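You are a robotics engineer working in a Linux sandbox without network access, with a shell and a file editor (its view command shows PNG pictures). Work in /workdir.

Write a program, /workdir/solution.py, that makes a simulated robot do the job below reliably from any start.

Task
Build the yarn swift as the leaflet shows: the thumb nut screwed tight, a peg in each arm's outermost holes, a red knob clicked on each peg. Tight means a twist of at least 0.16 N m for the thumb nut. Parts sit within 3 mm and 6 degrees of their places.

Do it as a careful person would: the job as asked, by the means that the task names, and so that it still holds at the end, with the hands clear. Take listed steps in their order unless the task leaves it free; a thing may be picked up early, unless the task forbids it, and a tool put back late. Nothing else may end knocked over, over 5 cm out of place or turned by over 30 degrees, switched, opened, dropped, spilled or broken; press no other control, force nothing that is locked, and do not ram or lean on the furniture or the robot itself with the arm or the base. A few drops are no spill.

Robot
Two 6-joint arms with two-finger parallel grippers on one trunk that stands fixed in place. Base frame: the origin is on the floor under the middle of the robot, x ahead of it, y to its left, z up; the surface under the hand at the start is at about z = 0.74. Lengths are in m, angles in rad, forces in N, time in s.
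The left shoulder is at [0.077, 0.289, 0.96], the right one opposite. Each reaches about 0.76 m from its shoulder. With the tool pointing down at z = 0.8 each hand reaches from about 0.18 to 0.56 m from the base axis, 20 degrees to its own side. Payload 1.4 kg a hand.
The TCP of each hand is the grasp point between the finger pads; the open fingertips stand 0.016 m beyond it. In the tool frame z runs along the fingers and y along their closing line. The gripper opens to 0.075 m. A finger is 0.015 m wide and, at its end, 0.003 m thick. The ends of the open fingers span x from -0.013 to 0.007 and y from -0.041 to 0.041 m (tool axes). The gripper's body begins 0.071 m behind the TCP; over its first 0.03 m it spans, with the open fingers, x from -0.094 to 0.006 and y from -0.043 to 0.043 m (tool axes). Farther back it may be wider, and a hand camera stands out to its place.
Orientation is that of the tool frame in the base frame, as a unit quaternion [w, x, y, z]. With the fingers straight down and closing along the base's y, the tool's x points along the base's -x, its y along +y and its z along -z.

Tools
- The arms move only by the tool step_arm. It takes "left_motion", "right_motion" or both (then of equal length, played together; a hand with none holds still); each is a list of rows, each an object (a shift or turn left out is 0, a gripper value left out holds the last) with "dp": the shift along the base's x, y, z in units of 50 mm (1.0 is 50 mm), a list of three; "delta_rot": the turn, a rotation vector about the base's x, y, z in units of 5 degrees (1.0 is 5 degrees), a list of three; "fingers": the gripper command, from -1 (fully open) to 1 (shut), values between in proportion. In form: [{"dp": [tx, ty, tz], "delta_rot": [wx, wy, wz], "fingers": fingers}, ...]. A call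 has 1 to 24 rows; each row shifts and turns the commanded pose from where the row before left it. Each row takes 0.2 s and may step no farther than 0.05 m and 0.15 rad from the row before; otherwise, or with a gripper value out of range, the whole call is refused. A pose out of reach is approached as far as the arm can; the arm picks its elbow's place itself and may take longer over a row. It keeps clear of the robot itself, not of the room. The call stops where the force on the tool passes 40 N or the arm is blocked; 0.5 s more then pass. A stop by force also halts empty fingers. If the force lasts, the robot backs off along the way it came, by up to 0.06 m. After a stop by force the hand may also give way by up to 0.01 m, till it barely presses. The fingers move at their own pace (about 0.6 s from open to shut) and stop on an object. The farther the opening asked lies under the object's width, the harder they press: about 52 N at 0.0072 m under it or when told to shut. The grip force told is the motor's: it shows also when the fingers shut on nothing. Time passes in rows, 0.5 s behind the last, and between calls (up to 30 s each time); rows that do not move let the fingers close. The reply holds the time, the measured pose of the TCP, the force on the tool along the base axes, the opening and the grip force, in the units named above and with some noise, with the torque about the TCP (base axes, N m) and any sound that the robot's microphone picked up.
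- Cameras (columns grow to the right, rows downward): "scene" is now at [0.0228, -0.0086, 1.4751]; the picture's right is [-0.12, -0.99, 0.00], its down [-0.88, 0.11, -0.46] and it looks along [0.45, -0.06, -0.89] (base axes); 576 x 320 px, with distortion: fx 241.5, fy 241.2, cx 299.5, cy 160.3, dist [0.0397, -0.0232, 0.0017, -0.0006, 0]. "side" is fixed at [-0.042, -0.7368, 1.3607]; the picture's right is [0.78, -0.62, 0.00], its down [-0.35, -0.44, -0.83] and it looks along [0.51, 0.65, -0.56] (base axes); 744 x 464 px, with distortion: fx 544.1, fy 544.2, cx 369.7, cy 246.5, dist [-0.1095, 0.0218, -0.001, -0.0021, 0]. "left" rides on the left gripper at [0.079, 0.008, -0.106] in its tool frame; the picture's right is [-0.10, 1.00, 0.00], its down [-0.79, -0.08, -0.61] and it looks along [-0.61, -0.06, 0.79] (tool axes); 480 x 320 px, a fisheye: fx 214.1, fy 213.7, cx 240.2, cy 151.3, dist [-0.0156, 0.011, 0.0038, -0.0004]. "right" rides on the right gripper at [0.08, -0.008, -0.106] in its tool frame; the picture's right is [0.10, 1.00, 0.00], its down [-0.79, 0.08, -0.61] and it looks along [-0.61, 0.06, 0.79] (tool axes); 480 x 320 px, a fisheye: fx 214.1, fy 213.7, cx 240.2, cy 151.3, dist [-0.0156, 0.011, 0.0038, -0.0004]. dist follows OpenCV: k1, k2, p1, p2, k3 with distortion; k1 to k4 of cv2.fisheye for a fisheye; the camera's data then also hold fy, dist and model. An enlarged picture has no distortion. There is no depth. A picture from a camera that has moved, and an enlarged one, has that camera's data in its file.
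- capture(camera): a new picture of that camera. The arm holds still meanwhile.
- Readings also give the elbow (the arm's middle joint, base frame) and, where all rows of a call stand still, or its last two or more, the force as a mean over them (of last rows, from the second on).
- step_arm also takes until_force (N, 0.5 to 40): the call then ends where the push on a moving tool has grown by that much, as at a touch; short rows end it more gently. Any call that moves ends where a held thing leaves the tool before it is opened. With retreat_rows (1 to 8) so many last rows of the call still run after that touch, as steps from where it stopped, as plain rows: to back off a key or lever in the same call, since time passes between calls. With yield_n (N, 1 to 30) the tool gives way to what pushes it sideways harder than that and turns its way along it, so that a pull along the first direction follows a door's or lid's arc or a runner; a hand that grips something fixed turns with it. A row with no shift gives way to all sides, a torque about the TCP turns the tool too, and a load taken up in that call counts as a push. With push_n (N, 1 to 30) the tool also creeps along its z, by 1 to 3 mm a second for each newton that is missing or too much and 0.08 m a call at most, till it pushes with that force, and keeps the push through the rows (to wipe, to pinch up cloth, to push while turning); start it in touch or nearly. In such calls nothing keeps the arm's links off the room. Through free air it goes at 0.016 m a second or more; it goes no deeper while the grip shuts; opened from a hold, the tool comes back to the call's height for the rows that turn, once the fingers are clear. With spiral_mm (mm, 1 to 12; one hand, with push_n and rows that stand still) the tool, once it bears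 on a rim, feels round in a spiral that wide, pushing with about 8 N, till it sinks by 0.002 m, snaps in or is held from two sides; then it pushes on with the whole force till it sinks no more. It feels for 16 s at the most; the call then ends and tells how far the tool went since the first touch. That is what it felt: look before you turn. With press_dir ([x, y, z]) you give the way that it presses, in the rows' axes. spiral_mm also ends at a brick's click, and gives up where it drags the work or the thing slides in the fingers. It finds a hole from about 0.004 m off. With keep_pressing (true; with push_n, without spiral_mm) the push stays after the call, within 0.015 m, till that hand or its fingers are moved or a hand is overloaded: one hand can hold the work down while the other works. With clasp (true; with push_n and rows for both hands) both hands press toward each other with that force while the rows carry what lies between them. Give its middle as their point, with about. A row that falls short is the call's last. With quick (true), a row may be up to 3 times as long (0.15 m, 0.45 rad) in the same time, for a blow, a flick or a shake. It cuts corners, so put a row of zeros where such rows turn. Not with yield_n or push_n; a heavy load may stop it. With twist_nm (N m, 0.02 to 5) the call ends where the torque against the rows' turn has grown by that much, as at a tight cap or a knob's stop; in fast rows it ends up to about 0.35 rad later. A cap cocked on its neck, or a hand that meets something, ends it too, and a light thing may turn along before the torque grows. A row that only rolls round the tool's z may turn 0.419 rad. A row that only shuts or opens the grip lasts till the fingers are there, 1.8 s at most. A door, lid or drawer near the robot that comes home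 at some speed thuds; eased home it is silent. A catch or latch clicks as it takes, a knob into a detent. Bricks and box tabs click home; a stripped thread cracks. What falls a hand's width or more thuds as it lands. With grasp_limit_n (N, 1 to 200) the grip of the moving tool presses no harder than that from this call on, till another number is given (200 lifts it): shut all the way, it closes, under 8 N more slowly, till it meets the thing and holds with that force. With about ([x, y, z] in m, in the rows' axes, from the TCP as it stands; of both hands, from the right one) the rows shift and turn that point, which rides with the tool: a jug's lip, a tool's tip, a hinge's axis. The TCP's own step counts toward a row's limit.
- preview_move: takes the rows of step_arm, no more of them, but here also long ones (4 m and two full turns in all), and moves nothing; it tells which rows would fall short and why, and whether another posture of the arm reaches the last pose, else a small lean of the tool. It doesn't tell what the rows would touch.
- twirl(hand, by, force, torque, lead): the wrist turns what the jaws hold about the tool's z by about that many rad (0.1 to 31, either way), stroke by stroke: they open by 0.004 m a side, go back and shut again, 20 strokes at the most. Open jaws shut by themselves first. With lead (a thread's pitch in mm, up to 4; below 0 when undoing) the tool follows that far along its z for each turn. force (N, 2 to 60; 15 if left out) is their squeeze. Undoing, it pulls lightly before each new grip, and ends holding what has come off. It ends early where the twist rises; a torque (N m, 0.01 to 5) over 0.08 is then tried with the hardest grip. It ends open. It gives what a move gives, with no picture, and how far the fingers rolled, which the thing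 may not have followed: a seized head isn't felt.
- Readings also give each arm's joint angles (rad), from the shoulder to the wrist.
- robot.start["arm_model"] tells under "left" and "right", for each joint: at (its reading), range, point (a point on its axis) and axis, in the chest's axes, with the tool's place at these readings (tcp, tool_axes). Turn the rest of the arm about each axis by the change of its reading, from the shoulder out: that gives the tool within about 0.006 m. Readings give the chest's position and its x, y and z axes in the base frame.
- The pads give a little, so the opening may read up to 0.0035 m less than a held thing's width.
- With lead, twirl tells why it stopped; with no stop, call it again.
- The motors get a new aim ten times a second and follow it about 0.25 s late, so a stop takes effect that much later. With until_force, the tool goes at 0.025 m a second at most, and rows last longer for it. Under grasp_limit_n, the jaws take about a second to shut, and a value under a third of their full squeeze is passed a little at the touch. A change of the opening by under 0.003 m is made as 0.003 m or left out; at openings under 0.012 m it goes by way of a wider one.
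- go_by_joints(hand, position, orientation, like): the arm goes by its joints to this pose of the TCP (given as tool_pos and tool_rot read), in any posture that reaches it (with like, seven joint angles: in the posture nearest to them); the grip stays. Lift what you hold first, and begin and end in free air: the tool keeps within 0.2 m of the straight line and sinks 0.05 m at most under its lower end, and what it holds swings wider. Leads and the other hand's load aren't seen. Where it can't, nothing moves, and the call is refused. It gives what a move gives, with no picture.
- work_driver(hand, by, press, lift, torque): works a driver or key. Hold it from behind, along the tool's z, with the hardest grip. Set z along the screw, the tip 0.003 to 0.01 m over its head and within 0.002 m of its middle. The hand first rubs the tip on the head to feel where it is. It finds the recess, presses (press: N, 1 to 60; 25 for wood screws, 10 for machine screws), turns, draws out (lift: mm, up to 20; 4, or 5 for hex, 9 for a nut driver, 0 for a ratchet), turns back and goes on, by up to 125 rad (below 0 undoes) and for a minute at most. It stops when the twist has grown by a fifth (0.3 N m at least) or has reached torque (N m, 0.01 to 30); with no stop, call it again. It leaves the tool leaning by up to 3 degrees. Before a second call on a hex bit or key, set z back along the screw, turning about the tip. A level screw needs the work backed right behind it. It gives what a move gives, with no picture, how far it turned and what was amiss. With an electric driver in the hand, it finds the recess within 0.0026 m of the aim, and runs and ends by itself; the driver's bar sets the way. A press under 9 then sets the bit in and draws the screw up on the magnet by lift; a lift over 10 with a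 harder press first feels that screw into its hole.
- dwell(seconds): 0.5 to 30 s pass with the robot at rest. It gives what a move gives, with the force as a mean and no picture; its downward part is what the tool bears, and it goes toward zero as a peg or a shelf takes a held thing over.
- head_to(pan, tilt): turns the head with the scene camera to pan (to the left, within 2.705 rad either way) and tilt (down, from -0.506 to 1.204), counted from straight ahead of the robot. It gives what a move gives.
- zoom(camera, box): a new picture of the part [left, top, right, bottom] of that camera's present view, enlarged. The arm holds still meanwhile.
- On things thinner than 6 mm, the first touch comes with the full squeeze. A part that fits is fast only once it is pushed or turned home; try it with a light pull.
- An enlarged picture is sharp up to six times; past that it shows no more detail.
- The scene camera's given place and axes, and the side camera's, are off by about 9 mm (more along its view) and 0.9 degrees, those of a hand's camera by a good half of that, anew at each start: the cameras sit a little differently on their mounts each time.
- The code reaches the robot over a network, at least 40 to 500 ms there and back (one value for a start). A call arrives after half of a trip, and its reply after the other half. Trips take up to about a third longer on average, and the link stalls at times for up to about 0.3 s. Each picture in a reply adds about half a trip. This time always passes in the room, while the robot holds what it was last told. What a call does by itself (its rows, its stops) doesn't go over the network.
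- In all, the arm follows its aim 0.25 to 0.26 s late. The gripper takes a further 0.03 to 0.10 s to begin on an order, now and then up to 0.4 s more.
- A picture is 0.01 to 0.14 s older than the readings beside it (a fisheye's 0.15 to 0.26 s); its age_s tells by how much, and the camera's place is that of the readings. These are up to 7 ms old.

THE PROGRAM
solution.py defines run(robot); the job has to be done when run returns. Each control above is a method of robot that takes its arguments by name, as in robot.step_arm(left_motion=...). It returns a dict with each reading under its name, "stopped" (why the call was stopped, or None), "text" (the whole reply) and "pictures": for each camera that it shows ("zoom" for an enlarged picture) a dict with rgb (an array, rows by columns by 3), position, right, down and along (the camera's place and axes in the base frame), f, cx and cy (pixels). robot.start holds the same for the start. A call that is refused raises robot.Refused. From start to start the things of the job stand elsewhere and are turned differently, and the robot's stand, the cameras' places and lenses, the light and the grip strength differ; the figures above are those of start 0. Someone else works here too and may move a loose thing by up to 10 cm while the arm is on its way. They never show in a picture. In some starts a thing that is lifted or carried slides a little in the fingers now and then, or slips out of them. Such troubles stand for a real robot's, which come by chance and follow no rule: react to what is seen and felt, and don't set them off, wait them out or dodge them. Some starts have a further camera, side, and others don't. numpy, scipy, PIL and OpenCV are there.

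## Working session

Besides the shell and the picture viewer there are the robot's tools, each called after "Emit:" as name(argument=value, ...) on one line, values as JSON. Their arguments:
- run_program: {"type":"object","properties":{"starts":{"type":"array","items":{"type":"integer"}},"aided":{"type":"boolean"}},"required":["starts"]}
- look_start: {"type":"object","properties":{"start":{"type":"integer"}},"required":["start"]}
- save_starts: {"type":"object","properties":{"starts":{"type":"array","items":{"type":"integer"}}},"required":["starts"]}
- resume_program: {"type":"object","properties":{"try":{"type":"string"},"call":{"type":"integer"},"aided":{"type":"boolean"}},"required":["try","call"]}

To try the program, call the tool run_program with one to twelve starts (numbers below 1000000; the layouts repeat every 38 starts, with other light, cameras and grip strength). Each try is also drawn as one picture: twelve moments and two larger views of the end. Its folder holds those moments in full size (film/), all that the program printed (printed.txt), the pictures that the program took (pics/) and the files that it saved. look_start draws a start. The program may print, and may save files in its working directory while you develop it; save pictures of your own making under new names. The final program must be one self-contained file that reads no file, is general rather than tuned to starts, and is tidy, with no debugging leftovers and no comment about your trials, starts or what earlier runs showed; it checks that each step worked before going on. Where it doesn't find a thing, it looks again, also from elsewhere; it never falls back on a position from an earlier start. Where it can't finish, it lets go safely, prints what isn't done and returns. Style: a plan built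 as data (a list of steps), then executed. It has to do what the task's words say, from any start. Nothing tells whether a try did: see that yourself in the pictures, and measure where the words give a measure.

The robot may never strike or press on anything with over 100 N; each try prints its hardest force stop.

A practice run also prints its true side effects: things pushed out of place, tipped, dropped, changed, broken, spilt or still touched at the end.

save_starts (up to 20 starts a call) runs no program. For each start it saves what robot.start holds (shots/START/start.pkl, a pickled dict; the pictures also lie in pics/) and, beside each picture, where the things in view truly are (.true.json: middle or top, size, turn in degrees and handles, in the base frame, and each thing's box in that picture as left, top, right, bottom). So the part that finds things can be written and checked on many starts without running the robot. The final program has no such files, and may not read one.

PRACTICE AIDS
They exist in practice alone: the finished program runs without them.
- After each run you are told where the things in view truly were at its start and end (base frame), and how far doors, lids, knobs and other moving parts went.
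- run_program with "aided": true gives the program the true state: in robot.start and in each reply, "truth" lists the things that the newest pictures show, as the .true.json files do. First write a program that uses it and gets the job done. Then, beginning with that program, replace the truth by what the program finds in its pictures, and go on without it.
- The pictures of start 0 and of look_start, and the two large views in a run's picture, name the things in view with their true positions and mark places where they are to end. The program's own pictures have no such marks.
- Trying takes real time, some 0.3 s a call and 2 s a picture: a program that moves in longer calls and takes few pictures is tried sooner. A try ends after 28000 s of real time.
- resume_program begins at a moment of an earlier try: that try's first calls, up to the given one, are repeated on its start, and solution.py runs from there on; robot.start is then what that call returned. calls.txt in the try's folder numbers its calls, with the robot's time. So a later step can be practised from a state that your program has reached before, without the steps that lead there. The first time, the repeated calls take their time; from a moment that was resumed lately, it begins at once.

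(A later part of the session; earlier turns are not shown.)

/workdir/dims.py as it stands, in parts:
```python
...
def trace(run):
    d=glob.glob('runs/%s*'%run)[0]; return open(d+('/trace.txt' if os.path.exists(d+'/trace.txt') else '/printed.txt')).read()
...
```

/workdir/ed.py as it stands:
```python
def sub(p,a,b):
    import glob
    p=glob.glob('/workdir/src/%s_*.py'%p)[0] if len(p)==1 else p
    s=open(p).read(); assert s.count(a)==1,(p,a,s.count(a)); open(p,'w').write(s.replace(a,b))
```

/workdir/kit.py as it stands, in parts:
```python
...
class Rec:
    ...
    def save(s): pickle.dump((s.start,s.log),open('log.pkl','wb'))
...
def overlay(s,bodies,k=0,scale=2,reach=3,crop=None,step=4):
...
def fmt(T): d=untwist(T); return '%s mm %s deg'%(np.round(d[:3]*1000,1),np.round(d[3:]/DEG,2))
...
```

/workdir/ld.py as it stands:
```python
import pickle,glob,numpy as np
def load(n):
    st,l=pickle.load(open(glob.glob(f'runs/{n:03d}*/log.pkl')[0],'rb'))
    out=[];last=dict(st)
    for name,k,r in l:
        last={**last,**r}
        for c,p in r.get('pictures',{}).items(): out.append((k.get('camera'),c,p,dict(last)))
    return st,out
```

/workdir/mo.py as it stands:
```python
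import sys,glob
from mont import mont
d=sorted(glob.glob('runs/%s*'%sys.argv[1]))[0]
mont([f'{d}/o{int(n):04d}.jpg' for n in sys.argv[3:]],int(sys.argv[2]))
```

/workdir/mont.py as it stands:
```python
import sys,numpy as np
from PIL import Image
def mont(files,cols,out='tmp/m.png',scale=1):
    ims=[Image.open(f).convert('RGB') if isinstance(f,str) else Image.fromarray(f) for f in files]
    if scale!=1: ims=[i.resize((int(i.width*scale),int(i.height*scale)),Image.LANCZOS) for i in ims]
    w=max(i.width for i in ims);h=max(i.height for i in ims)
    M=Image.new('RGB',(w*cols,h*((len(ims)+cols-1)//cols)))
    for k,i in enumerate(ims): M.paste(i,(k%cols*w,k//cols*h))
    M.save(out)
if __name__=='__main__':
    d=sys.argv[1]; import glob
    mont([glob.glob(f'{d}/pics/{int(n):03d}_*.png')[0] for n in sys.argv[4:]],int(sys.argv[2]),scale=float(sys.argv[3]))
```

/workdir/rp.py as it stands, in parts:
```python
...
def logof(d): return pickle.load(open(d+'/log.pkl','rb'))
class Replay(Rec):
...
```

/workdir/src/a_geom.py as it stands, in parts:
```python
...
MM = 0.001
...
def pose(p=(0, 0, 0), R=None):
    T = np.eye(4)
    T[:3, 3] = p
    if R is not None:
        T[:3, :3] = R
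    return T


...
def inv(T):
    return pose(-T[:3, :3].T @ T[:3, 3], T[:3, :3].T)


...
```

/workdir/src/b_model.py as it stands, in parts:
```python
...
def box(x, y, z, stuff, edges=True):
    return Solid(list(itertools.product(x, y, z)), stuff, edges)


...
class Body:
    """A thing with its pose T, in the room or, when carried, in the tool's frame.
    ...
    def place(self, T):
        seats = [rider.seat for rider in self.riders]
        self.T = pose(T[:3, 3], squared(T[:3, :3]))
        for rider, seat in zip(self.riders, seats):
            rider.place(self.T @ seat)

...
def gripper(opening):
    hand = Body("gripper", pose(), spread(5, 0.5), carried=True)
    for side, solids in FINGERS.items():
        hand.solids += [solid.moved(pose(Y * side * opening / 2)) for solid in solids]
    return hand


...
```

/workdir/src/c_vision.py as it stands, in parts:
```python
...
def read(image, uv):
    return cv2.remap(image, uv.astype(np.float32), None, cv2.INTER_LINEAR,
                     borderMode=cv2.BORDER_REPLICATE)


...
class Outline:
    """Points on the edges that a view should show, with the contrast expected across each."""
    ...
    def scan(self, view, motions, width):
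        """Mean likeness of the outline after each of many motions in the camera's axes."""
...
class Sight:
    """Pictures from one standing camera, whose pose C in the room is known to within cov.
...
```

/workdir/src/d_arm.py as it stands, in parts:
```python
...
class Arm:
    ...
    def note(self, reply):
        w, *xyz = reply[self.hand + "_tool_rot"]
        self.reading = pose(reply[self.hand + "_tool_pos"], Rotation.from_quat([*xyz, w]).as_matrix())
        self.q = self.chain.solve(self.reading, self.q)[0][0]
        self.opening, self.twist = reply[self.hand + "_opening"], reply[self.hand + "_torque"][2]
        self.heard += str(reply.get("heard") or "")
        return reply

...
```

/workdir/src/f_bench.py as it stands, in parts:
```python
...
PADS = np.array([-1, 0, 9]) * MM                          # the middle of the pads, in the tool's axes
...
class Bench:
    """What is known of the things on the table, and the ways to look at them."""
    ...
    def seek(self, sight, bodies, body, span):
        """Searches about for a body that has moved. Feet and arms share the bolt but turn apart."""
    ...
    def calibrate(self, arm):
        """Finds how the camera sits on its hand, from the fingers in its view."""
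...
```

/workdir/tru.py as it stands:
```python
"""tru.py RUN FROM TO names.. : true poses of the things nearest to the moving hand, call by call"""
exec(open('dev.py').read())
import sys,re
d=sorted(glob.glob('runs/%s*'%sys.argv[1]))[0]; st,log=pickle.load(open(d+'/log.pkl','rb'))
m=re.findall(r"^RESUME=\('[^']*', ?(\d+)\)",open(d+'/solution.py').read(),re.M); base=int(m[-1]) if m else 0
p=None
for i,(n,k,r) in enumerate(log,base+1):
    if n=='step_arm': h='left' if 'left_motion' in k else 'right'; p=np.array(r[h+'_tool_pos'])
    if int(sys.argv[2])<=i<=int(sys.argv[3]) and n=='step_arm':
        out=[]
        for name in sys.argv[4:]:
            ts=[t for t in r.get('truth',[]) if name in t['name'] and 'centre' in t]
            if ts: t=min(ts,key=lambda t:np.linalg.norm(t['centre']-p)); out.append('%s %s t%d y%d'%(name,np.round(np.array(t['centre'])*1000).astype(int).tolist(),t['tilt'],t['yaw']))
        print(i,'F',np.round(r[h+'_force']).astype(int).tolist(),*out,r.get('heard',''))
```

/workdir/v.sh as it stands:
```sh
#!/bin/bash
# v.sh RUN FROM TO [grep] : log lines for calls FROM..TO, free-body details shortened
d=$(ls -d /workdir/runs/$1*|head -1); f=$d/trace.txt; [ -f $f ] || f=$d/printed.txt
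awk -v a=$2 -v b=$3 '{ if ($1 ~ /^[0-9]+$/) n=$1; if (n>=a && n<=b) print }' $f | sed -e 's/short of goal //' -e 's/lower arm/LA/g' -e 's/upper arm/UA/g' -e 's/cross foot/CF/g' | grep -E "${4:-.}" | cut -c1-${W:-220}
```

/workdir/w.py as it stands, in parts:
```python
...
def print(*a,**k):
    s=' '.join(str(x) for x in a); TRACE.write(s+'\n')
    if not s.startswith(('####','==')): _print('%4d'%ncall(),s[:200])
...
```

```bash
cd /workdir && sed -n 1,175p src/b_model.py
```

```text
# --------------------------------------------------------------------------- the solid model

# stuff: its two hues and its lightness (see features), counted from those of the green mat
LOOKS = {"mat": (0, 0, 0), "wood": (0.35, -0.11, 0.04), "dark": (0.45, -0.05, -0.15),
         "rim": (0.42, -0.08, -0.15), "steel": (0.17, 0.09, 0.0), "white": (0.19, 0.1, 0.2),
         "brass": (0.3, -0.46, -0.22), "red": (0.95, 0.02, -0.17), "hole": (0.5, -0.2, -0.5),
         "finger": (0.2, 0.1, -0.33), "shade": (0.45, -0.05, -0.32), "unknown": (0, 0, 0)}
GLARE = {"wood": (0.23, -0.04, 0.14), "dark": (0.33, -0.01, 0.0),      # a second look, by the light
         "brass": (0.2, -0.05, 0.2), "steel": (0.17, 0.05, -0.2), "shade": (0.33, -0.01, -0.2)}
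STUFF = list(LOOKS)
PALETTE = np.array([[LOOKS[s] for s in STUFF], [GLARE.get(s, LOOKS[s]) for s in STUFF]], np.float32)


class Solid:
    """A convex solid of one stuff, given by its corners in mm."""

    def __init__(self, corners, stuff, edges=True):
        corners = np.asarray(corners, float) * MM
        hull = ConvexHull(corners)
        self.stuff = STUFF.index(stuff)
        self.corners = corners[hull.vertices]
        self.centre = (corners.max(0) + corners.min(0)) / 2
        self.radius = np.linalg.norm(corners - self.centre, axis=1).max()
        self.planes = np.unique(np.round(hull.equations, 7), axis=0)
        pieces = []
        for face, (simplex, others) in enumerate(zip(hull.simplices, hull.neighbors)):
            for k, other in enumerate(others):
                n, m = hull.equations[face, :3], hull.equations[other, :3]
                if other > face and n @ m < 0.99999:
                    a, b = corners[np.delete(simplex, k)]
                    t = np.linspace(0, 1, int(np.linalg.norm(b - a) / 0.008) + 2)[:, None]
                    line = a + t * (b - a)
                    pieces += [(p, q, n, m) for p, q in zip(line, line[1:])]
        self.pieces = np.array(pieces).reshape(-1, 4, 3)
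        ends = self.pieces[:, :2].reshape(-1, 3)
        self.samples = ends[np.unique(np.round(ends / 0.004), axis=0, return_index=True)[1]]
        if not edges:
            self.pieces = self.pieces[:0]

    def hit(self, origin, rays):
        """How far each ray goes before it enters the solid (inf if it never does)."""
        depth = np.full(len(rays), np.inf)
        to_centre = self.centre - origin
        near = np.flatnonzero(to_centre @ to_centre - (rays @ to_centre) ** 2 < self.radius ** 2)
        slope = rays[near] @ self.planes[:, :3].T
        t = -(self.planes[:, :3] @ origin + self.planes[:, 3]) / np.where(slope == 0, 1e-12, slope)
        enter = np.where(slope < 0, t, -np.inf).max(1)
        leave = np.where(slope >= 0, t, np.inf).min(1)
        inside = (enter < leave) & (enter > 0)
        depth[near[inside]] = enter[inside]
        return depth

    def moved(self, T):
        other = copy.copy(self)
        other.corners, other.centre = apply(T, self.corners), apply(T, self.centre)
        other.samples = apply(T, self.samples)
        normals = self.planes[:, :3] @ T[:3, :3].T
        other.planes = np.c_[normals, self.planes[:, 3] - normals @ T[:3, 3]]
        other.pieces = self.pieces @ T[:3, :3].T + np.outer([1, 1, 0, 0], T[:3, 3])
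        return other

    def gap(self, points):
        """A lower bound of each point's distance from the solid; below zero inside it."""
        return (points @ self.planes[:, :3].T + self.planes[:, 3]).max(1)


def box(x, y, z, stuff, edges=True):
    return Solid(list(itertools.product(x, y, z)), stuff, edges)


def lathe(profile, stuff, x=0.0, sides=32, edges=True):
    """A turned solid from (radius, height) pairs."""
    angles = np.arange(sides) * 2 * np.pi / sides
    grow = 2 / (1 + np.cos(np.pi / sides))
    return Solid([(x + grow * r * np.cos(a), grow * r * np.sin(a), z)
                  for r, z in profile for a in angles], stuff, edges)


def bore(radius, low, high, x=0.0):
    """A hole, drawn as a dark disc just under either face."""
    return lathe([(radius, low + 0.8), (radius, high - 0.8)], "hole", x, 20)


def bar(length, stuff, notch_up, holes=()):
    """A half-lapped bar with its origin under its middle."""
    half, lap = length / 2, (0, 9) if notch_up else (9, 18)
    ends = [box((s * NOTCH, s * half), (-15, 15), (0, 18), stuff) for s in (-1, 1)]
    return (ends + [box((-NOTCH, NOTCH), (-15, 15), lap, stuff), bore(4.35, *lap)]
            + [bore(4.35, 0, 18, s * x) for x in holes for s in (-1, 1)])


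def finger(side):
    """One finger in the tool's axes, with its inner face at y = 0."""
    def slab(*levels):
        return [(x, side * y, z) for level, z in levels for x, y in level]
    return [Solid(slab(*levels), "finger") for levels in zip(FINGER, FINGER[1:])]


NOTCH = 15.6
HOLES = (100, 130, 160)
FINGER = [([(6.0, 0), (6.0, 2.7), (-6.7, 2.7), (-6.7, 0)], 16.0),
          ([(6.3, 0.95), (6.3, 7.6), (-30.8, 5.3), (-30.8, 0.95)], -11.5),
          ([(8.0, 4.1), (8.0, 27.5), (-73.6, 12.0), (-73.6, 4.1)], -62.0)]
MAT, STEP = np.array([(-150, 170), (-410, 410)]), 9       # the board's extent and thickness
RACK = np.array([(41, 69), (-390, -210)])
TOP = 0.74 + STEP * MM
# where the board's post and rack hold their parts
FIXTURES = {"washer": [flat(-0.010, 0.190, 0.008)],
            "peg": [flat(0.055, y, 0.003) for y in (-0.233, -0.278, -0.323, -0.368)]}
SHAPES = {
    "board": [box(*MAT, (-1, 0), "mat"), box(*MAT, (-STEP, -1), "rim", edges=False),
              box((-190, 900), (-1200, 1200), (-30, -STEP), "wood", edges=False),
              box(*RACK, (0, 18), "wood"),
              lathe([(3.7, 0), (3.7, 18)], "wood", sides=12).moved(FIXTURES["washer"][0] @ flat(0, 0, -0.008))],
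    "foot": bar(250, "dark", True)[:3] + [lathe([(3.85, 9), (3.85, 89.2), (3.05, 90)], "steel", sides=20)],
    "cross foot": bar(250, "dark", False),
    "lower arm": bar(360, "wood", True, HOLES),
    "upper arm": bar(360, "wood", False, HOLES),
    "spacer": [lathe([(19, 0), (20, 1), (20, 7), (16, 13)], "wood"),
               lathe([(16, 12), (16, 22)], "wood"),
               lathe([(16, 21), (20, 27), (20, 33), (19, 34)], "wood"), bore(4.35, 0, 34)],
    "washer": [lathe([(16.5, 0), (17, 0.5), (17, 5.5), (16.5, 6)], "white")],
    "nut": [lathe([(9, 0), (9, 4.5)], "brass"), bore(4.5, 0, 19),
            lathe([(9, 3.7), (14.2, 6), (14.2, 17), (12.1, 19)], "brass")],
    "peg": [lathe([(2.85, 0), (3.85, 1), (3.85, 15)], "dark", sides=20),
            lathe([(6.85, 15), (6.85, 82)], "dark", sides=24),
            lathe([(3, 82), (3, 88), (2.3, 89)], "dark", sides=16)],
    "knob": [lathe([(11.4, 0), (12, 1), (12, 10), (11.6, 12), (10, 16), (6.5, 19), (2, 20)],
                   "red", sides=24)],
    "gripper": [box((-94, 10), (-50, 50), (-100, -63), "finger", edges=False),
                lathe([(36, -210), (36, -100)], "finger", x=-44, sides=12, edges=False)],
    "camera": [box((66, 104), (-22, 22), (-134, -95), "finger", edges=False),
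               box((-10, 66), (-14, 14), (-136, -106), "finger", edges=False)],
    "backdrop": [Solid([(x, y, z) for x, z in ((178, -9), (328, 251), (380, -9)) for y in (-235, 235)],
                       "unknown", edges=False),                                         # leaflet
                 box((-400, 600), (620, 700), (-9, 600), "unknown", edges=False),       # wall
                 box((-400, 180), (572, 700), (130, 185), "unknown", edges=False)],     # window sill
    "platform": [box((-80, 157), (-432, 432), (805, 865), "unknown", edges=False)],
    "trunk": [box((-80, 110), (-355, 355), (865, 1300), "unknown", edges=False)],
}
SHADED = {"peg": [lathe([(6.9, 82.0), (6.9, 82.05)], "shade", sides=24)]}      # while under the hand
FINGERS = {side: finger(side) for side in (1, -1)}


def extent(kind):
    """Half the width, and the height, of a kind of part."""
    return np.vstack([solid.corners for solid in SHAPES[kind]]).max(0)[1:]


def upended(kind):
    return turned(pose(), X * np.pi, Z * extent(kind)[1] / 2)


class Body:
    """A thing with its pose T, in the room or, when carried, in the tool's frame.

    A part that is built in rides on its base and moves with it; home is its place there,
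    or in the hand.
    """

    def __init__(self, kind, T, cov=None, carried=False):
        self.kind, self.T, self.cov, self.carried = kind, T, cov, carried
        self.solids = list(SHAPES[kind])
        self.base, self.home, self.riders = None, None, []
        self.support, self.seen, self.tries, self.slack = 0.0, 0, 0, 1.0

    @property
    def p(self):
        return self.T[:3, 3]

    @property
    def seat(self):
        return self.T if self.base is None else inv(self.base.T) @ self.T
```

```bash
cd /workdir && python3 mo.py 039_start10 1 9 37 && sed -n 175,255p src/b_model.py
```

```text
        return self.T if self.base is None else inv(self.base.T) @ self.T

    @property
    def middle(self):
        return apply(self.T, Z * extent(self.kind)[1] / 2)

    @property
    def askew(self):
        return tilt_of(self.T) > 3 * DEG

    @property
    def toppled(self):
        """0 if it stands, 1 if it lies on its side, 2 if it is upside down."""
        return round(tilt_of(self.T) / (90 * DEG))

    @property
    def expected(self):
        return self.seat if self.home is None else spun_like(self.home, self.seat)

    @property
    def chain(self):
        """The body and all that it rides on."""
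        return [self] + (self.base.chain if self.base else [])

    @property
    def family(self):
        return [self] + [body for rider in self.riders for body in rider.family]

    def place(self, T):
        seats = [rider.seat for rider in self.riders]
        self.T = pose(T[:3, 3], squared(T[:3, :3]))
        for rider, seat in zip(self.riders, seats):
            rider.place(self.T @ seat)

    def mount(self, base, seat=None):
        if self.base is not None:
            self.base.riders = [rider for rider in self.base.riders if rider is not self]
        self.base, self.home = base, seat
        if base is not None:
            base.riders = base.riders + [self]
            self.place(base.T @ seat)


def gripper(opening):
    hand = Body("gripper", pose(), spread(5, 0.5), carried=True)
    for side, solids in FINGERS.items():
        hand.solids += [solid.moved(pose(Y * side * opening / 2)) for solid in solids]
    return hand


def hand_solids(opening, load=None):
    solids = gripper(opening).solids + SHAPES["camera"]
    return solids + ([solid.moved(load.T) for solid in load.solids] if load else [])


class Room:
    """The solids of some bodies, to measure gaps from."""

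    def __init__(self, bodies):
        self.solids = [solid.moved(body.T) for body in bodies for solid in body.solids
                       if solid.stuff != STUFF.index("hole")]
        self.centres = np.array([solid.centre for solid in self.solids])
        self.radii = np.array([solid.radius for solid in self.solids])

    def gap(self, solids, T, enough=0.03):
        """The smallest gap, up to enough, between the room and solids that stand at T."""
        least, back = enough, inv(T)
        for mine in solids:
            centre = apply(T, mine.centre)
            apart = np.linalg.norm(self.centres - centre, axis=1) - self.radii - mine.radius
            for k in np.flatnonzero(apart < least):
                theirs = self.solids[k]
                if theirs.gap(centre[None])[0] < mine.radius + least:
                    least = min(least, theirs.gap(apply(T, mine.samples)).min(),
                                mine.gap(apply(back, theirs.samples)).min())
        return least

    def wrist_gap(self, arm, q):
        """The smallest gap between the room and the motors of a wrist, over rows of joint angles."""
        motors = arm.chain.links(q + arm.error[:6])[2][:, 3:5].reshape(-1, 3)
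        return min(solid.gap(motors).min() for solid in self.solids) - 0.055
```

View /workdir/tmp/m.png

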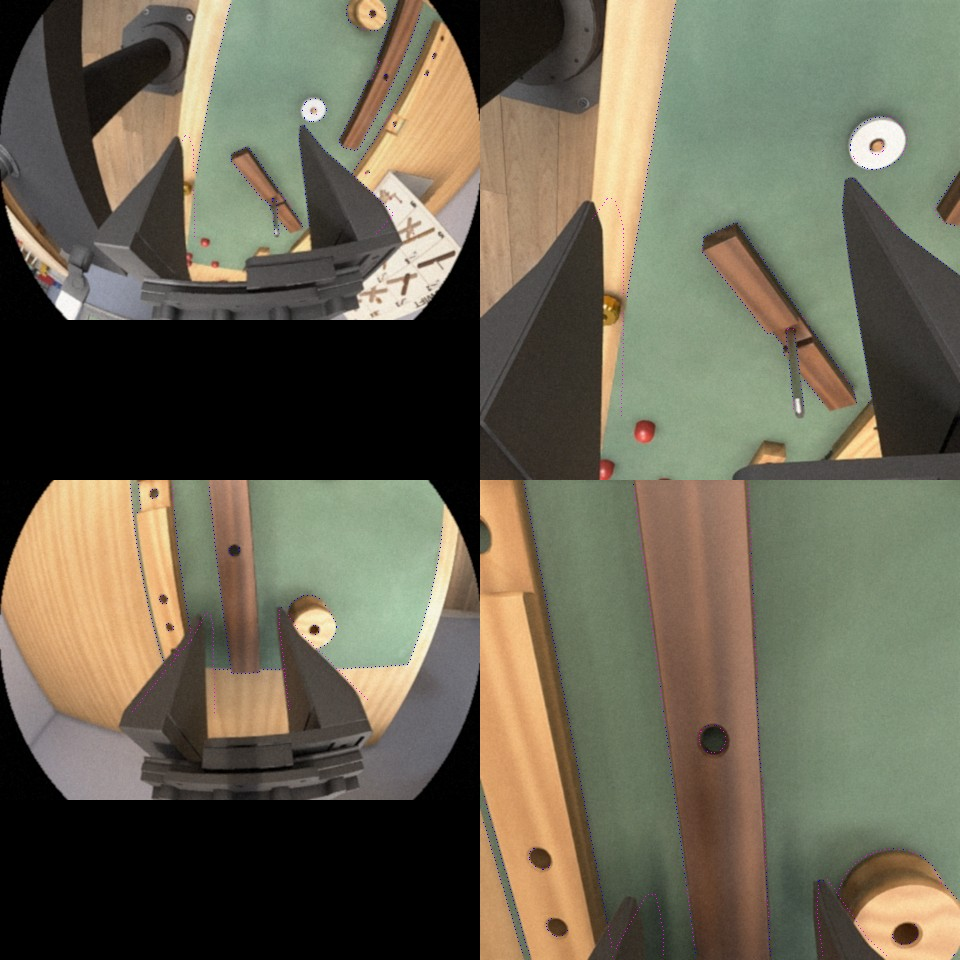

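```bash
cd /workdir && cat rp.py dev.py | head -90; cat kit.py | head -50
```

```text
exec(open('dev.py').read())
import sys
@functools.lru_cache(1)
def logof(d): return pickle.load(open(d+'/log.pkl','rb'))
class Replay(Rec):
    def __init__(s,d,n):
        s.start,log=logof(d); s.log=[]
        base=0
        import re
        m=re.findall(r"RESUME=\('[^']*', ?(\d+)\)",open(d+'/solution.py').read()); s.base=int(m[-1]) if m else 0
        k=n-s.base; s.q=[]
        while k>0 and log[k-1][0] in('capture','zoom'):
            s.q.insert(0,log[k-1]); k-=1
        s.truth=[t for _,_,r in s.q for t in r.get('truth',[])]
    def __getattr__(s,n):
        if n not in('capture','zoom'): raise AttributeError(n)
        def f(**k):
            while s.q[0][0]!=n: s.q.pop(0)
            r=copy.deepcopy(s.q.pop(0)[2])
            for p in r['pictures'].values():
                if p['rgb'].ndim<3: p['rgb']=cv2.imdecode(p['rgb'],1)
            return r
        return f
def state(run,n,name='look%04d.pkl'):
    d=sorted(glob.glob('/workdir/runs/%s*'%run))[0]; r=Replay(d,n)
    class U(pickle.Unpickler):
        def persistent_load(s,i): return r if i=='ROBOT' else globals()[i]
    return U(open(d+'/'+name%n,'rb')).load()
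def sv(sight,bodies,scale=1):
    ims=[overlay(sight,bodies,k,scale,step=4) for k in range(len(sight.views))]
    H=max(i.shape[0] for i in ims); Image.fromarray(np.hstack([np.pad(i,((0,H-i.shape[0]),(0,0),(0,0))) for i in ims])).save('tmp/m.png')
import glob,pickle,time,json
for _f in sorted(glob.glob('/workdir/src/[a-z]_*.py')): exec(compile(open(_f).read(),_f,'exec'))
from mont import mont
from ld import load
np.set_printoptions(precision=2, suppress=True, linewidth=200)
def q2T(d,h):
    q=d[h+'_tool_rot']; return pose(d[h+'_tool_pos'],Rotation.from_quat([*q[1:],q[0]]).as_matrix())
exec(open('/workdir/kit.py').read())
def all_truth(s):
    th={}
    for f in glob.glob(f'shots/{s}/pics/*.true.json'):
        for t in json.load(open(f))['things']:
            if 'centre' in t: th[(t['name'],tuple(t['centre']))]=t
    return list(th.values())
import pickle,time
np.set_printoptions(precision=2, suppress=True, linewidth=200)
SPENT=Counter()
class Rec:
    def __init__(s,robot): s.r=robot; s.start=robot.start; s.Refused=robot.Refused; s.log=[]
    def __getattr__(s,n):
        if n.startswith('__') or n=='r': raise AttributeError(n)
        def f(**k):
            t=time.time(); r=getattr(s.r,n)(**k); s.log.append((n,k,r)); SPENT[n]+=time.time()-t; return r
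        return f
    def save(s): pickle.dump((s.start,s.log),open('log.pkl','wb'))
def down(p,yaw=0,pitch=0): return pose(p,turn(Z*yaw*DEG)@turn(-Y*pitch*DEG)@np.diag([-1.,1,-1]))
def err(goal,T): return pose_errors(goal[None],T[None])[0]*np.r_[[1000]*3,[57.3]*3]
def truth_bodies(truth):
    out=[]; seen=set()
    w=[t for t in truth if t['name']=='thrust washer'][0]['centre']; o=np.array([w[0]+.01,w[1]-.19,.749])
    for t in truth:
        if 'yaw' not in t or (t['name'],tuple(t['centre'])) in seen: continue
        seen.add((t['name'],tuple(t['centre'])))
        c=np.array(t['centre']); n=t['name']; yaw=t['yaw']*DEG
        k={'cross foot':'cross foot','swift spacer':'spacer','thrust washer':'washer','thumb nut':'nut','swift peg':'peg','peg knob':'knob'}.get(n)
        if n=='swift arm': k='upper arm' if t['tilt']>90 else 'lower arm'
        if not k: continue
        R=turn(Z*yaw)
        if 5<t['tilt']<170:
            d=c-o; out_=np.array([-1.,0,0]) if d[0]<-140 else np.array([1.,0,0]) if d[0]>160 else np.array([0,np.sign(d[1]),0])
            out_=np.array([-1.,0,0]) if d[0]<-.14 else np.array([1.,0,0]) if d[0]>.16 else out_
            if t['tilt']>80: out_=heading(yaw)
            R=turn(np.cross(Z,out_)*t['tilt']*DEG)@turn(Z*np.arctan2(out_[1],out_[0]))
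        out.append(Body(k,pose(c-R[:,2]*t['size'][2]/2,R),spread([3,3,.5],[.3,.3,3])))
    return [Body('board',flat(*o)),Body('foot',flat(*o,-45*DEG),spread([3,3,.5],[.3,.3,3]))]+out
def overlay(s,bodies,k=0,scale=2,reach=3,crop=None,step=4):
    v=s.views[k]; im=cv2.resize(v.rgb.astype(np.uint8),None,fx=scale,fy=scale,interpolation=cv2.INTER_CUBIC)
    o=Outline(v,s.place(bodies),None,step)
    if len(o.P):
        off,ok=o.measure(v,reach)
        for uv,d,f in zip(o.uv,off,ok):
            u,w=((uv+0.5)*scale-0.5).round().astype(int)
            im[max(w-(scale>1),0):w+1,max(u-(scale>1),0):u+1]=(0,0,255) if f and abs(d)<1.3 else (255,0,255)
    if crop: im=im[crop[1]*scale:crop[3]*scale,crop[0]*scale:crop[2]*scale]
    return im
def fmt(T): d=untwist(T); return '%s mm %s deg'%(np.round(d[:3]*1000,1),np.round(d[3:]/DEG,2))
from PIL import Image
NPIC=[0]
def show(sight,bodies,tag=''):
    ims=[overlay(sight,bodies,k,1,step=4) for k in range(len(sight.views))]
    H=max(i.shape[0] for i in ims); im=np.hstack([np.pad(i,((0,H-i.shape[0]),(0,0),(0,0))) for i in ims])
    NPIC[0]+=1; Image.fromarray(im).save('o%02d_%s.png'%(NPIC[0],tag))
def tr(r,name): return [(np.round(np.array(t['centre'])*1000),t['yaw'],t['tilt']) for t in r.get('truth',[]) if t['name']==name]
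import io
```

```bash
cd /workdir && cat > /tmp/p1.py <<'EOF'
from ed import sub
sub('b','''"finger": (0.2, 0.1, -0.33), "shade": (0.45, -0.05, -0.32), "unknown": (0, 0, 0)}''',
'''"finger": (0.2, 0.1, -0.33), "shade": (0.45, -0.05, -0.32), "light": (0.15, 0.05, -0.05),
         "unknown": (0, 0, 0)}''')
sub('b','''"brass": (0.2, -0.05, 0.2), "steel": (0.17, 0.05, -0.2), "shade": (0.33, -0.01, -0.2)}''',
'''"brass": (0.2, -0.05, 0.2), "steel": (0.17, 0.05, -0.2), "shade": (0.33, -0.01, -0.2),
         "light": (0.32, -0.03, -0.08)}''')
sub('b','''    "platform": [box''','''    "screen": [box((-900, 900), (-900, 900), (30, 40), "light", edges=False)],      # behind the fingers
    "platform": [box''')
sub('f','''        hand = gripper(arm.opening)
        sight.seek(hand, self.bodies + [hand], Z, PADS, np.zeros(1), 0.016)
        sight.fit(self.bodies + [hand], [hand], (8, 6, 4, 3, 2), camera=False, only=[hand])
        if hand.support < 0.45:
''','''        hand, view = gripper(arm.opening), sight.views[-1]
        bodies, frame = [hand, Body("screen", pose(), carried=True)], sight.frame(hand)
        shifts = np.array([pose(p) for p in itertools.product(np.arange(-16, 17, 2) * MM, repeat=3)])
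        outline = Outline(view, sight.place(bodies), [hand], 8)
        hand.home = hand.T = shifts[outline.scan(view, frame @ shifts @ inv(frame), 4.0).argmax()]
        sight.fit(bodies, [hand], (6, 4, 3, 2), camera=False, only=[hand])
        if hand.support < 0.55:
''')
EOF
python3 /tmp/p1.py && cat > cal.py <<'EOF'
exec(open('rp.py').read())
import re
ims=[]
for d in sorted(sum([glob.glob('runs/%s*'%a) for a in sys.argv[1:]],[])):
    if not glob.glob(d+'/trace.txt'): continue
    st,log=logof(d)
    for m in re.finditer(r'(\d+) +calibrate (\w+) (.*) off',open(d+'/trace.txt').read()):
        n,h=int(m[1]),m[2]; r=Replay(d,n); b=Bench(r); arm=b.arms[h=='right']
        arm.note([x for k,_,x in log[:n] if k=='step_arm'][-1]); m0=arm.mount; keep=[]
        b.orient=lambda *a:None
        fit=Sight.fit; Sight.fit=lambda s,bodies,*a,**k:(keep.append(bodies),fit(s,bodies,*a,**k))[1]
        try: s=b.calibrate(arm)
        except Setback as e: print(e)
        Sight.fit=fit
        print(d[5:],h,'old',m[3],'new',fmt(inv(m0)@arm.mount),'%.2f/%d'%(keep[0][0].support,keep[0][0].seen))
        ims.append(overlay(s,[gripper(arm.opening),keep[0][1]],1,1,2)[130:])
while len(ims)%4: ims.append(ims[0]*0)
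Image.fromarray(np.vstack([np.hstack(ims[k:k+4]) for k in range(0,len(ims),4)])).save('tmp/m.png')
EOF
python3 cal.py 036 039
```

```text
the left camera does not show its fingers
036_start39 left old [ 2.6 -1.6  3.5] mm [0.03 0.07 0.3 ] deg new [0. 0. 0.] mm [0. 0. 0.] deg 0.33/281Traceback (most recent call last):
  File "/workdir/cal.py", line 16, in <module>
    ims.append(overlay(s,[gripper(arm.opening),keep[0][1]],1,1,2)[130:])
                       ^
NameError: name 's' is not defined. Did you mean: 'sv'?
```

```bash
cd /workdir && sed -i 's/keep.append(bodies),fit/keep.append(bodies),keep.append(s),fit/; s/\*\*k))\[1\]/**k))[2]/; s/overlay(s,\[gripper(arm.opening),keep\[0\]\[1\]\],1,1,2)/overlay(keep[1],keep[0],1,1,2)/; s/arm.mount; keep=\[\]/arm.mount; keep=[]/' cal.py && sed -i 's/        Sight.fit=fit$/        Sight.fit=fit; keep[1].mount=m0/' cal.py && python3 cal.py 036_start39 039_start10
```

```text
the left camera does not show its fingers
036_start39 left old [ 2.6 -1.6  3.5] mm [0.03 0.07 0.3 ] deg new [0. 0. 0.] mm [0. 0. 0.] deg 0.33/281
036_start39 right old [-1.2 -4.3  5.8] mm [ 0.12 -0.06  0.04] deg new [-0.9 -4.5  5.8] mm [ 0.07 -0.16 -0.  ] deg 0.78/348
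039_start10 left old [-2.5 -2.7  2.2] mm [-0.3  -0.11  0.1 ] deg new [ 0.3 -4.1 14.6] mm [-0.29  0.21  0.41] deg 0.88/369
039_start10 right old [-5.5  4.8  2.6] mm [-0.32  0.08  0.13] deg new [-4.9  4.3  2.5] mm [-0.52 -0.18  0.02] deg 0.88/317
```

View /workdir/tmp/m.png

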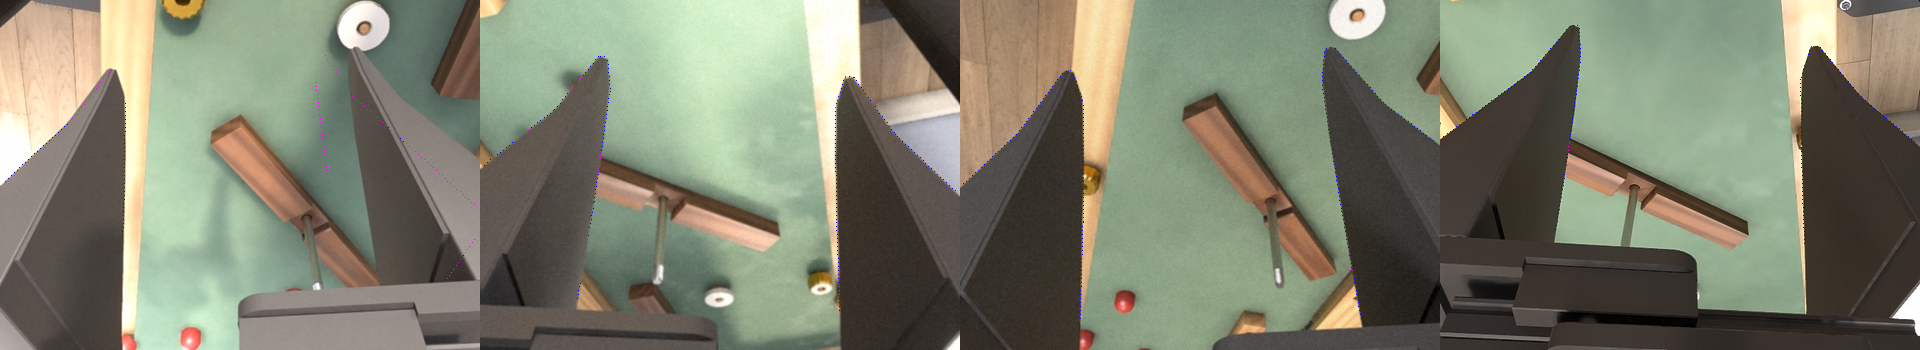

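```bash
cd /workdir && python3 - <<'EOF'
from ed import sub
sub('b','"light": (0.15, 0.05, -0.05)','"light": (0.27, 0.0, -0.05)')
sub('b','"light": (0.32, -0.03, -0.08)','"light": (0.0, 0.0, -0.22)')
sub('f','np.arange(-16, 17, 2) * MM','np.arange(-20, 21, 2) * MM')
EOF
time python3 cal.py 033 034 036 039 | cut -c1-140
```

```text
033_start1 left old [4.7 1.  5.4] mm [-0.23 -0.05  0.11] deg new [4.2 0.6 5.5] mm [-0.33  0.16  0.22] deg 0.87/329
033_start1 right old [2.6 2.6 5.5] mm [-0.23  0.05  0.36] deg new [3.  2.3 5.6] mm [-0.34 -0.11  0.33] deg 0.76/327
034_start18 left old [ 1.8 -2.7 -1.7] mm [-0.32 -0.07 -0.22] deg new [ 1.6 -2.8 -1.7] mm [-0.37 -0.   -0.21] deg 0.89/329
034_start18 right old [ 2.8 -5.9  2.8] mm [-0.14  0.14  0.1 ] deg new [ 2.9 -6.1  2.8] mm [-0.19  0.09  0.09] deg 0.87/341
034_start39 left old [ 2.6 -1.7  3.5] mm [0.   0.05 0.28] deg new [ 2.1 -2.3  3.9] mm [-0.2   0.22  0.3 ] deg 0.78/335
034_start39 right old [-1.2 -4.3  5.7] mm [ 0.1  -0.07  0.03] deg new [-0.9 -4.5  5.8] mm [ 0.1  -0.16  0.01] deg 0.82/348
034_start46 left old [-0.3 -1.9  4.6] mm [-0.46 -0.09 -0.29] deg new [-0.3 -2.2  4.8] mm [-0.53 -0.05 -0.23] deg 0.88/337
034_start46 right old [-5.3 -2.2  0.4] mm [-0.34  0.05 -0.14] deg new [-5.1 -2.5  0.3] mm [-0.46 -0.04 -0.18] deg 0.85/326
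034_start51 left old [-2.8  1.4  5.2] mm [-0.01  0.01 -0.14] deg new [-2.9  1.4  5.2] mm [-0.05  0.05 -0.13] deg 0.88/331
034_start51 right old [-0.  -1.9  0.7] mm [-0.33  0.13  0.08] deg new [ 0.8 -2.5  0.7] mm [-0.58 -0.2  -0.  ] deg 0.85/326
036_start39 left old [ 2.6 -1.6  3.5] mm [0.03 0.07 0.3 ] deg new [ 2.1 -2.3  3.8] mm [-0.21  0.24  0.28] deg 0.77/335
036_start39 right old [-1.2 -4.3  5.8] mm [ 0.12 -0.06  0.04] deg new [-0.8 -4.5  5.8] mm [ 0.1  -0.19  0.02] deg 0.81/348
036_start44 left old [-0.6  2.8  2. ] mm [-0.1   0.    0.22] deg new [-0.6  2.9  2. ] mm [-0.09  0.    0.18] deg 0.89/320
036_start44 right old [-1.9 -0.7  5.3] mm [ 0.14 -0.13  0.07] deg new [-1.9 -0.8  5.3] mm [ 0.13 -0.13  0.08] deg 0.85/339
036_start51 left old [-2.8  1.5  5.1] mm [-0.02  0.03 -0.13] deg new [-3.1  1.4  5.1] mm [-0.05  0.11 -0.13] deg 0.88/334
036_start51 right old [-0.  -1.9  0.7] mm [-0.33  0.14  0.09] deg new [ 0.8 -2.5  0.6] mm [-0.58 -0.19  0.  ] deg 0.86/325
036_start56 left old [-2.4 -5.   4.7] mm [-0.04 -0.01 -0.08] deg new [-2.2 -4.8  4.7] mm [ 0.04 -0.09 -0.1 ] deg 0.87/342
036_start56 right old [-1.6 -0.3 -0.5] mm [-0.26  0.16  0.09] deg new [-1.5 -0.4 -0.6] mm [-0.32  0.13  0.07] deg 0.84/322
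039_start10 left old [-2.5 -2.7  2.2] mm [-0.3  -0.11  0.1 ] deg new [ 0.3 -4.  14.4] mm [-0.32  0.24  0.39] deg 0.88/366
039_start10 right old [-5.5  4.8  2.6] mm [-0.32  0.08  0.13] deg new [-4.9  4.3  2.6] mm [-0.51 -0.18  0.02] deg 0.88/318
039_start11 left old [0.5 0.8 7. ] mm [-0.38 -0.09 -0.41] deg new [0.2 0.6 7.1] mm [-0.45  0.03 -0.41] deg 0.84/337
039_start11 right old [ 1.7 -1.4  2.8] mm [ 0.11 -0.16 -0.24] deg new [ 1.8 -1.5  3. ] mm [ 0.11 -0.22 -0.24] deg 0.71/334
039_start12 left old [0.1 2.7 1.3] mm [-0.45 -0.16 -0.31] deg new [-0.3  2.3  1.6] mm [-0.5   0.01 -0.19] deg 0.87/320
039_start12 right old [ 2.7 -1.  -2.5] mm [-0.29  0.09  0.11] deg new [ 3.  -1.4 -2.4] mm [-0.45 -0.04  0.09] deg 0.85/320
039_start2 left old [-2.   2.4 -2.2] mm [-0.26 -0.02  0.13] deg new [-2.1  2.3 -2.2] mm [-0.32  0.02  0.16] deg 0.90/311
039_start2 right old [ 2.7 -2.5 -7.4] mm [-0.48  0.24  0.34] deg new [ 3.3 -3.  -7.4] mm [-0.71  0.02  0.25] deg 0.84/315
039_start3 left old [-5.5  0.9  1. ] mm [-0.24 -0.04  0.3 ] deg new [-5.9  0.7  0.7] mm [-0.41  0.11  0.31] deg 0.91/319
039_start3 right old [ 2.4  1.1 -0.6] mm [-0.27  0.12  0.3 ] deg new [ 2.5  1.  -0.7] mm [-0.32  0.1   0.28] deg 0.78/316
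039_start4 left old [ 3.2 -1.3 -4.8] mm [-0.4  -0.17  0.34] deg new [ 3.  -1.5 -4.9] mm [-0.5  -0.09  0.36] deg 0.84/317
039_start4 right old [ 1.4 -2.3 -4.1] mm [0.03 0.02 0.28] deg new [ 1.4 -2.5 -4. ] mm [0.   0.02 0.24] deg 0.84/321
039_start5 left old [2.8 1.6 6. ] mm [-0.19 -0.03  0.33] deg new [2.1 1.2 6.1] mm [-0.3   0.23  0.39] deg 0.87/332
039_start5 right old [-10.9  -1.    6.3] mm [-0.29  0.04 -0.03] deg new [-10.3  -1.4   6.3] mm [-0.41 -0.19 -0.09] deg 0.85/339
039_start9 left old [ 7.7 -2.8  8.4] mm [0.03 0.09 0.07] deg new [ 7.3 -2.9  8.6] mm [0.04 0.23 0.08] deg 0.83/345
039_start9 right old [ 2.6 -2.6  2.8] mm [-0.01  0.04  0.27] deg new [ 2.4 -2.4  2.7] mm [0.05 0.12 0.32] deg 0.84/335
real	0m17.281s
user	0m16.789s
sys	0m0.848s
```

```bash
cd /workdir && sed -i 's/if hand.support < 0.55:/if hand.support < 0.6:/' src/f_bench.py && W=250 ./v.sh 039_start5 512 575 | sed -E 's/\| (foot|LA|UA) [^|]*//g' | cut -c1-200; python3 tru.py 039_start5 540 560 "peg knob" "swift peg" | cut -c1-130
```

```text
 512  travel right [306, -523, 818] off [-0.7 5.5 -0.1 0.7 -0.3 -0.1]
 512  inspect right knob@[310, -527, 749]
 514   look [2.5 -0.5 -3.1 0.4 0 0.1] board 0.99 | knob [-0.1 0.1 0 0 0 -0.1] 0.99/82 E[-8,6,0]t0/0
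 516  trim 1 x [-0.5 1.4 -4.5 0.1 0.1 0.5] -> [0.2 0.7 -0.4 -0.2 -0.3 0.1] left 0.4
 517  grip 0.000 ->0.0226
 518  look [0.5 0.4 0.1 -0.4 -0.1 -0.1] board 0.99 | knob [1.4 -0.6 0 0 0 0] 1.00/26 E[-9,6,0]t0/0
 518  forget knob@[310, -528, 749]
 519  -> take True
 519 insert right peg@[241, -141, 810] 
 520  travel right [242, -141, 939] off [4.0 -0.6 -0.4 -0.5 -0.2 -0.3]
 520  watcher right 
 521   travel left [350, 240, 1030] off [-1.2 -0.4 -0.7 0.1 0.2 0.1]
 522   look [-0.4 2.0 1.1 0.1 -0.1 0.2] board 0.93
 522  line_up right peg@[241, -141, 810]  0.007 left 0
 524   look [-2.3 -0.4 -0.5 0.2 -0.5 0.1] board 0.98 | knob [0.6 -0.1 0 -0.1 -0.8 0] 0.64/66 E[-14,6,0]t1/1 
 525   cross [0 0 0 0 0 0] 0.00/0 E[-14,6,0]t1/1 base 1.00/15 E[-13,6,-1]t0/0 IGNORED
 529   trim 4 x [7 -1 -15 0 -1 -0] -> [0.4 0 0 1.3 -2.0 -0.7] left 0.8
 530   look [-0.3 0.9 1.5 0.6 -0.2 0.1] board 0.95 | knob [0 0 0 0 -0.3 0] 0.65/43 E[-14,6,2]t1/2 
 531   cross [0 0 0 0 0 0] 0.00/0 E[-14,6,2]t1/2 base 1.00/15 E[-12,8,-3]t2/0 IGNORED
 534   trim 3 x [0.7 -0.4 -4.3 2.4 -2.2 -0.9] -> [-0.1 -0.4 0.1 0.5 0.4 -1.1] left 0.7
 535   look [-0.2 0.2 0 0.1 0.2 0] board 0.92 | knob [0 0 -0.1 0 0.1 0] 0.60/43 E[-13,6,2]t3/2 
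 536   cross [0 0 0 0 0 0] 0.00/0 E[-13,6,2]t3/2 base 1.00/17 E[-11,9,2]t1/1 IGNORED
 538   trim 2 x [2.2 1.3 5.7 -0.7 1.7 -1.0] -> [-0.4 0.2 0.5 -1.1 2.1 -1.6] left 0.9
 539   look [-1.1 -0.2 0.1 -0.2 0 0.1] board 0.90 | knob [0 0 0.1 0 0.1 0] 0.63/43 E[-14,7,2]t3/2 
 540   cross [0 0 0 0 0 0] 0.00/0 E[-14,7,2]t3/2 base 1.00/17 E[-12,10,-2]t2/0 IGNORED
 543   trim 3 x [-0.4 0.2 -3.3 0.3 1.0 -2.2] -> [0.1 -0.2 -1.7 0.5 0.7 -0.8] left 0.8
 544   look [0.2 0.3 0.7 0.1 -0.2 0.1] board 0.91 | knob [0 -0.1 0 0 0 0] 0.61/44 E[-14,6,3]t3/2 
 545   cross [0 0 0 0 0 0] 0.00/0 E[-14,6,3]t3/2 base 1.00/17 E[-12,10,-2]t2/0 IGNORED
 546   trim 1 x [-0.6 -0.4 -2.9 0.1 0.4 -0.5] -> [0.1 -0.2 0.3 0.6 -0.3 -0.6] left 0.4
 547  soft  [0 0.2 -0.6 0 0 0] F [-1.9 -0.9 1.8] tz 0.01 open 0.0226
 547  press_knob right  
 548   soft  [-1 -1 -13 -1 0 0] F [2 1 12] tz 0.07 open 0.0226
 549   press [1.6 0.5 -7.8] went [1.0 -0.6 -0.1 -0.1 0 -0.3] F [-2 -1 12]
 550   press [2 1 -12] went [0.3 -0.5 -1.1 -0.1 0.1 0] F [-3 -0 15]
 551   press [3 1 -15] went [0.7 0 -1.1 -0.1 0.1 -0.1] F [-4 -1 20]
 552   press [4 1 -18] went [4.8 2.0 -1.0 0.5 -0.9 -0.2] F [-4 -1 21]
 553   press [4 1 -21] went [11 3 -4 0 -2 0] F [-3 -1 19]
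 554   press [5 2 -23] went [1 -7 -32 -3 1 -0] F [0.6 1.3 1.7]
 555   soft  [-0.1 -0.5 -0.1 0 0.1 0] F [-0.8 -0.1 0.1] tz 0.00 open 0.0226
 555   -> press_knob False
the knob did not go in; once more
 556  soft  [0.4 2.2 1.6 0.5 -0.4 -0.1] F [-0.1 1.0 -2.5] tz -0.06 open 0.0226
 556  line_up right peg@[244, -137, 808]  0.007 left -0.002
 558   look [0.9 -0.8 -2.8 -0.7 -0.2 -0.3] board 0.96 | knob [12 0 -1 0 -37 -0] 0.39/62 E[-10,8,-6]t38/66 
 559   cross [0 0 0 0 0 0] 0.00/0 E[-10,8,-6]t38/66 base 1.00/10 E[-12,7,-3]t1/0 IGNORED
click knob 1 onto a peg: the knob has turned in the fingers, or its place has
 559 recover
 560  soft  [-0.6 0 0.5 0.1 0.1 0] F [0.1 1.3 0.1] tz -0.01 open 0.0226
 561  soft  [0.5 0.5 0.2 0.2 -0.3 0] F [-0.1 1.0 -2.4] tz -0.02 open 0.0226
== checkpoint real 1421s call 561
 562 travel left [260, 370, 1010] off [1.6 0.3 -0.9 -0.1 -0.2 -0.1]
 563 travel right [260, -370, 1010] off [2.4 -0.1 2.0 -0.2 -0.4 0.1]
#### done: find the parts 5 calls
== checkpoint real 1430s call 566
 566 turn_arms -0.062 0.140
 566 insert right peg@[243, -146, 808] 
 567  travel right [243, -148, 941] off [1.3 -1.8 2.1 0.5 -0.5 -0.3]
 567  watcher right 
 568   travel left [350, 240, 1030] off [-0.7 -0.8 0 -0.1 0 -0.3]
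 569   look [0.2 -0.3 0.1 0 0 -0.1] board 0.88
 569  line_up right peg@[243, -146, 808]  0.007 left 0
 571   look [4.8 -0.4 0.2 -0.2 0.6 0] board 0.99 | knob [-9 -0 16 0 78 -0] 0.87/61 E[-9,6,3]t78/77 
 572   cross [0 0 0 0 0 0] 0.00/0 E[-9,6,3]t78/77 base 0.47/15 E[-9,7,1]t0/0 IGNORED
click knob 1 onto a peg: the knob has turned in the fingers, or its place has
 572 recover
 573  soft  [0.1 0.3 0.1 -0.1 -0.1 0.1] F [-0.6 -1.3 -0.2] tz -0.01 open 0.0226
 574  soft  [-2.9 -0.2 0 0 0.5 0.1] F [-0.4 0.4 -1.8] tz 0.01 open 0.0226
== checkpoint real 1449s call 574
 575 travel left [260, 370, 1010] off [0.6 0.2 0.9 0.2 -0.1 0.1]
541 F [-1, -1, 2] peg knob [260, -144, 914] t3 y131 swift peg [255, -148, 855] t0 y62 
542 F [-2, 0, 0] peg knob [259, -145, 910] t2 y131 swift peg [255, -148, 855] t0 y62 
543 F [1, 1, -1] peg knob [259, -145, 913] t2 y130 swift peg [255, -148, 855] t0 y62 
546 F [-1, -1, 0] peg knob [258, -145, 910] t1 y130 swift peg [255, -148, 855] t0 y62 
547 F [-2, -1, 2] peg knob [256, -147, 898] t2 y130 swift peg [253, -149, 844] t2 y62 
548 F [2, 1, 12] peg knob [249, -149, 894] t7 y129 swift peg [251, -149, 840] t5 y62 
549 F [-2, -1, 12] peg knob [249, -149, 894] t7 y129 swift peg [251, -149, 840] t5 y62 
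550 F [-3, 0, 15] peg knob [249, -149, 893] t7 y129 swift peg [251, -149, 839] t6 y62 
551 F [-4, -1, 20] peg knob [250, -149, 892] t6 y129 swift peg [252, -149, 838] t5 y62 
552 F [-4, -1, 21] peg knob [255, -147, 892] t1 y130 swift peg [253, -148, 838] t2 y63 
553 F [-3, -1, 19] peg knob [267, -144, 891] t23 y131 swift peg [257, -148, 839] t4 y64 
554 F [1, 1, 2] peg knob [269, -151, 859] t59 y127 swift peg [250, -155, 845] t9 y76 
555 F [-1, 0, 0] peg knob [269, -150, 859] t58 y127 swift peg [250, -155, 845] t9 y76 
556 F [0, 1, -2] peg knob [258, -148, 918] t66 y127 swift peg [255, -152, 853] t0 y74 
560 F [0, 1, 0] peg knob [258, -148, 918] t66 y127 swift peg [255, -152, 853] t0 y74 
```

```bash
cd /workdir && python3 mo.py 039_start5 3 524 544 545
```

```text
(no output)
```

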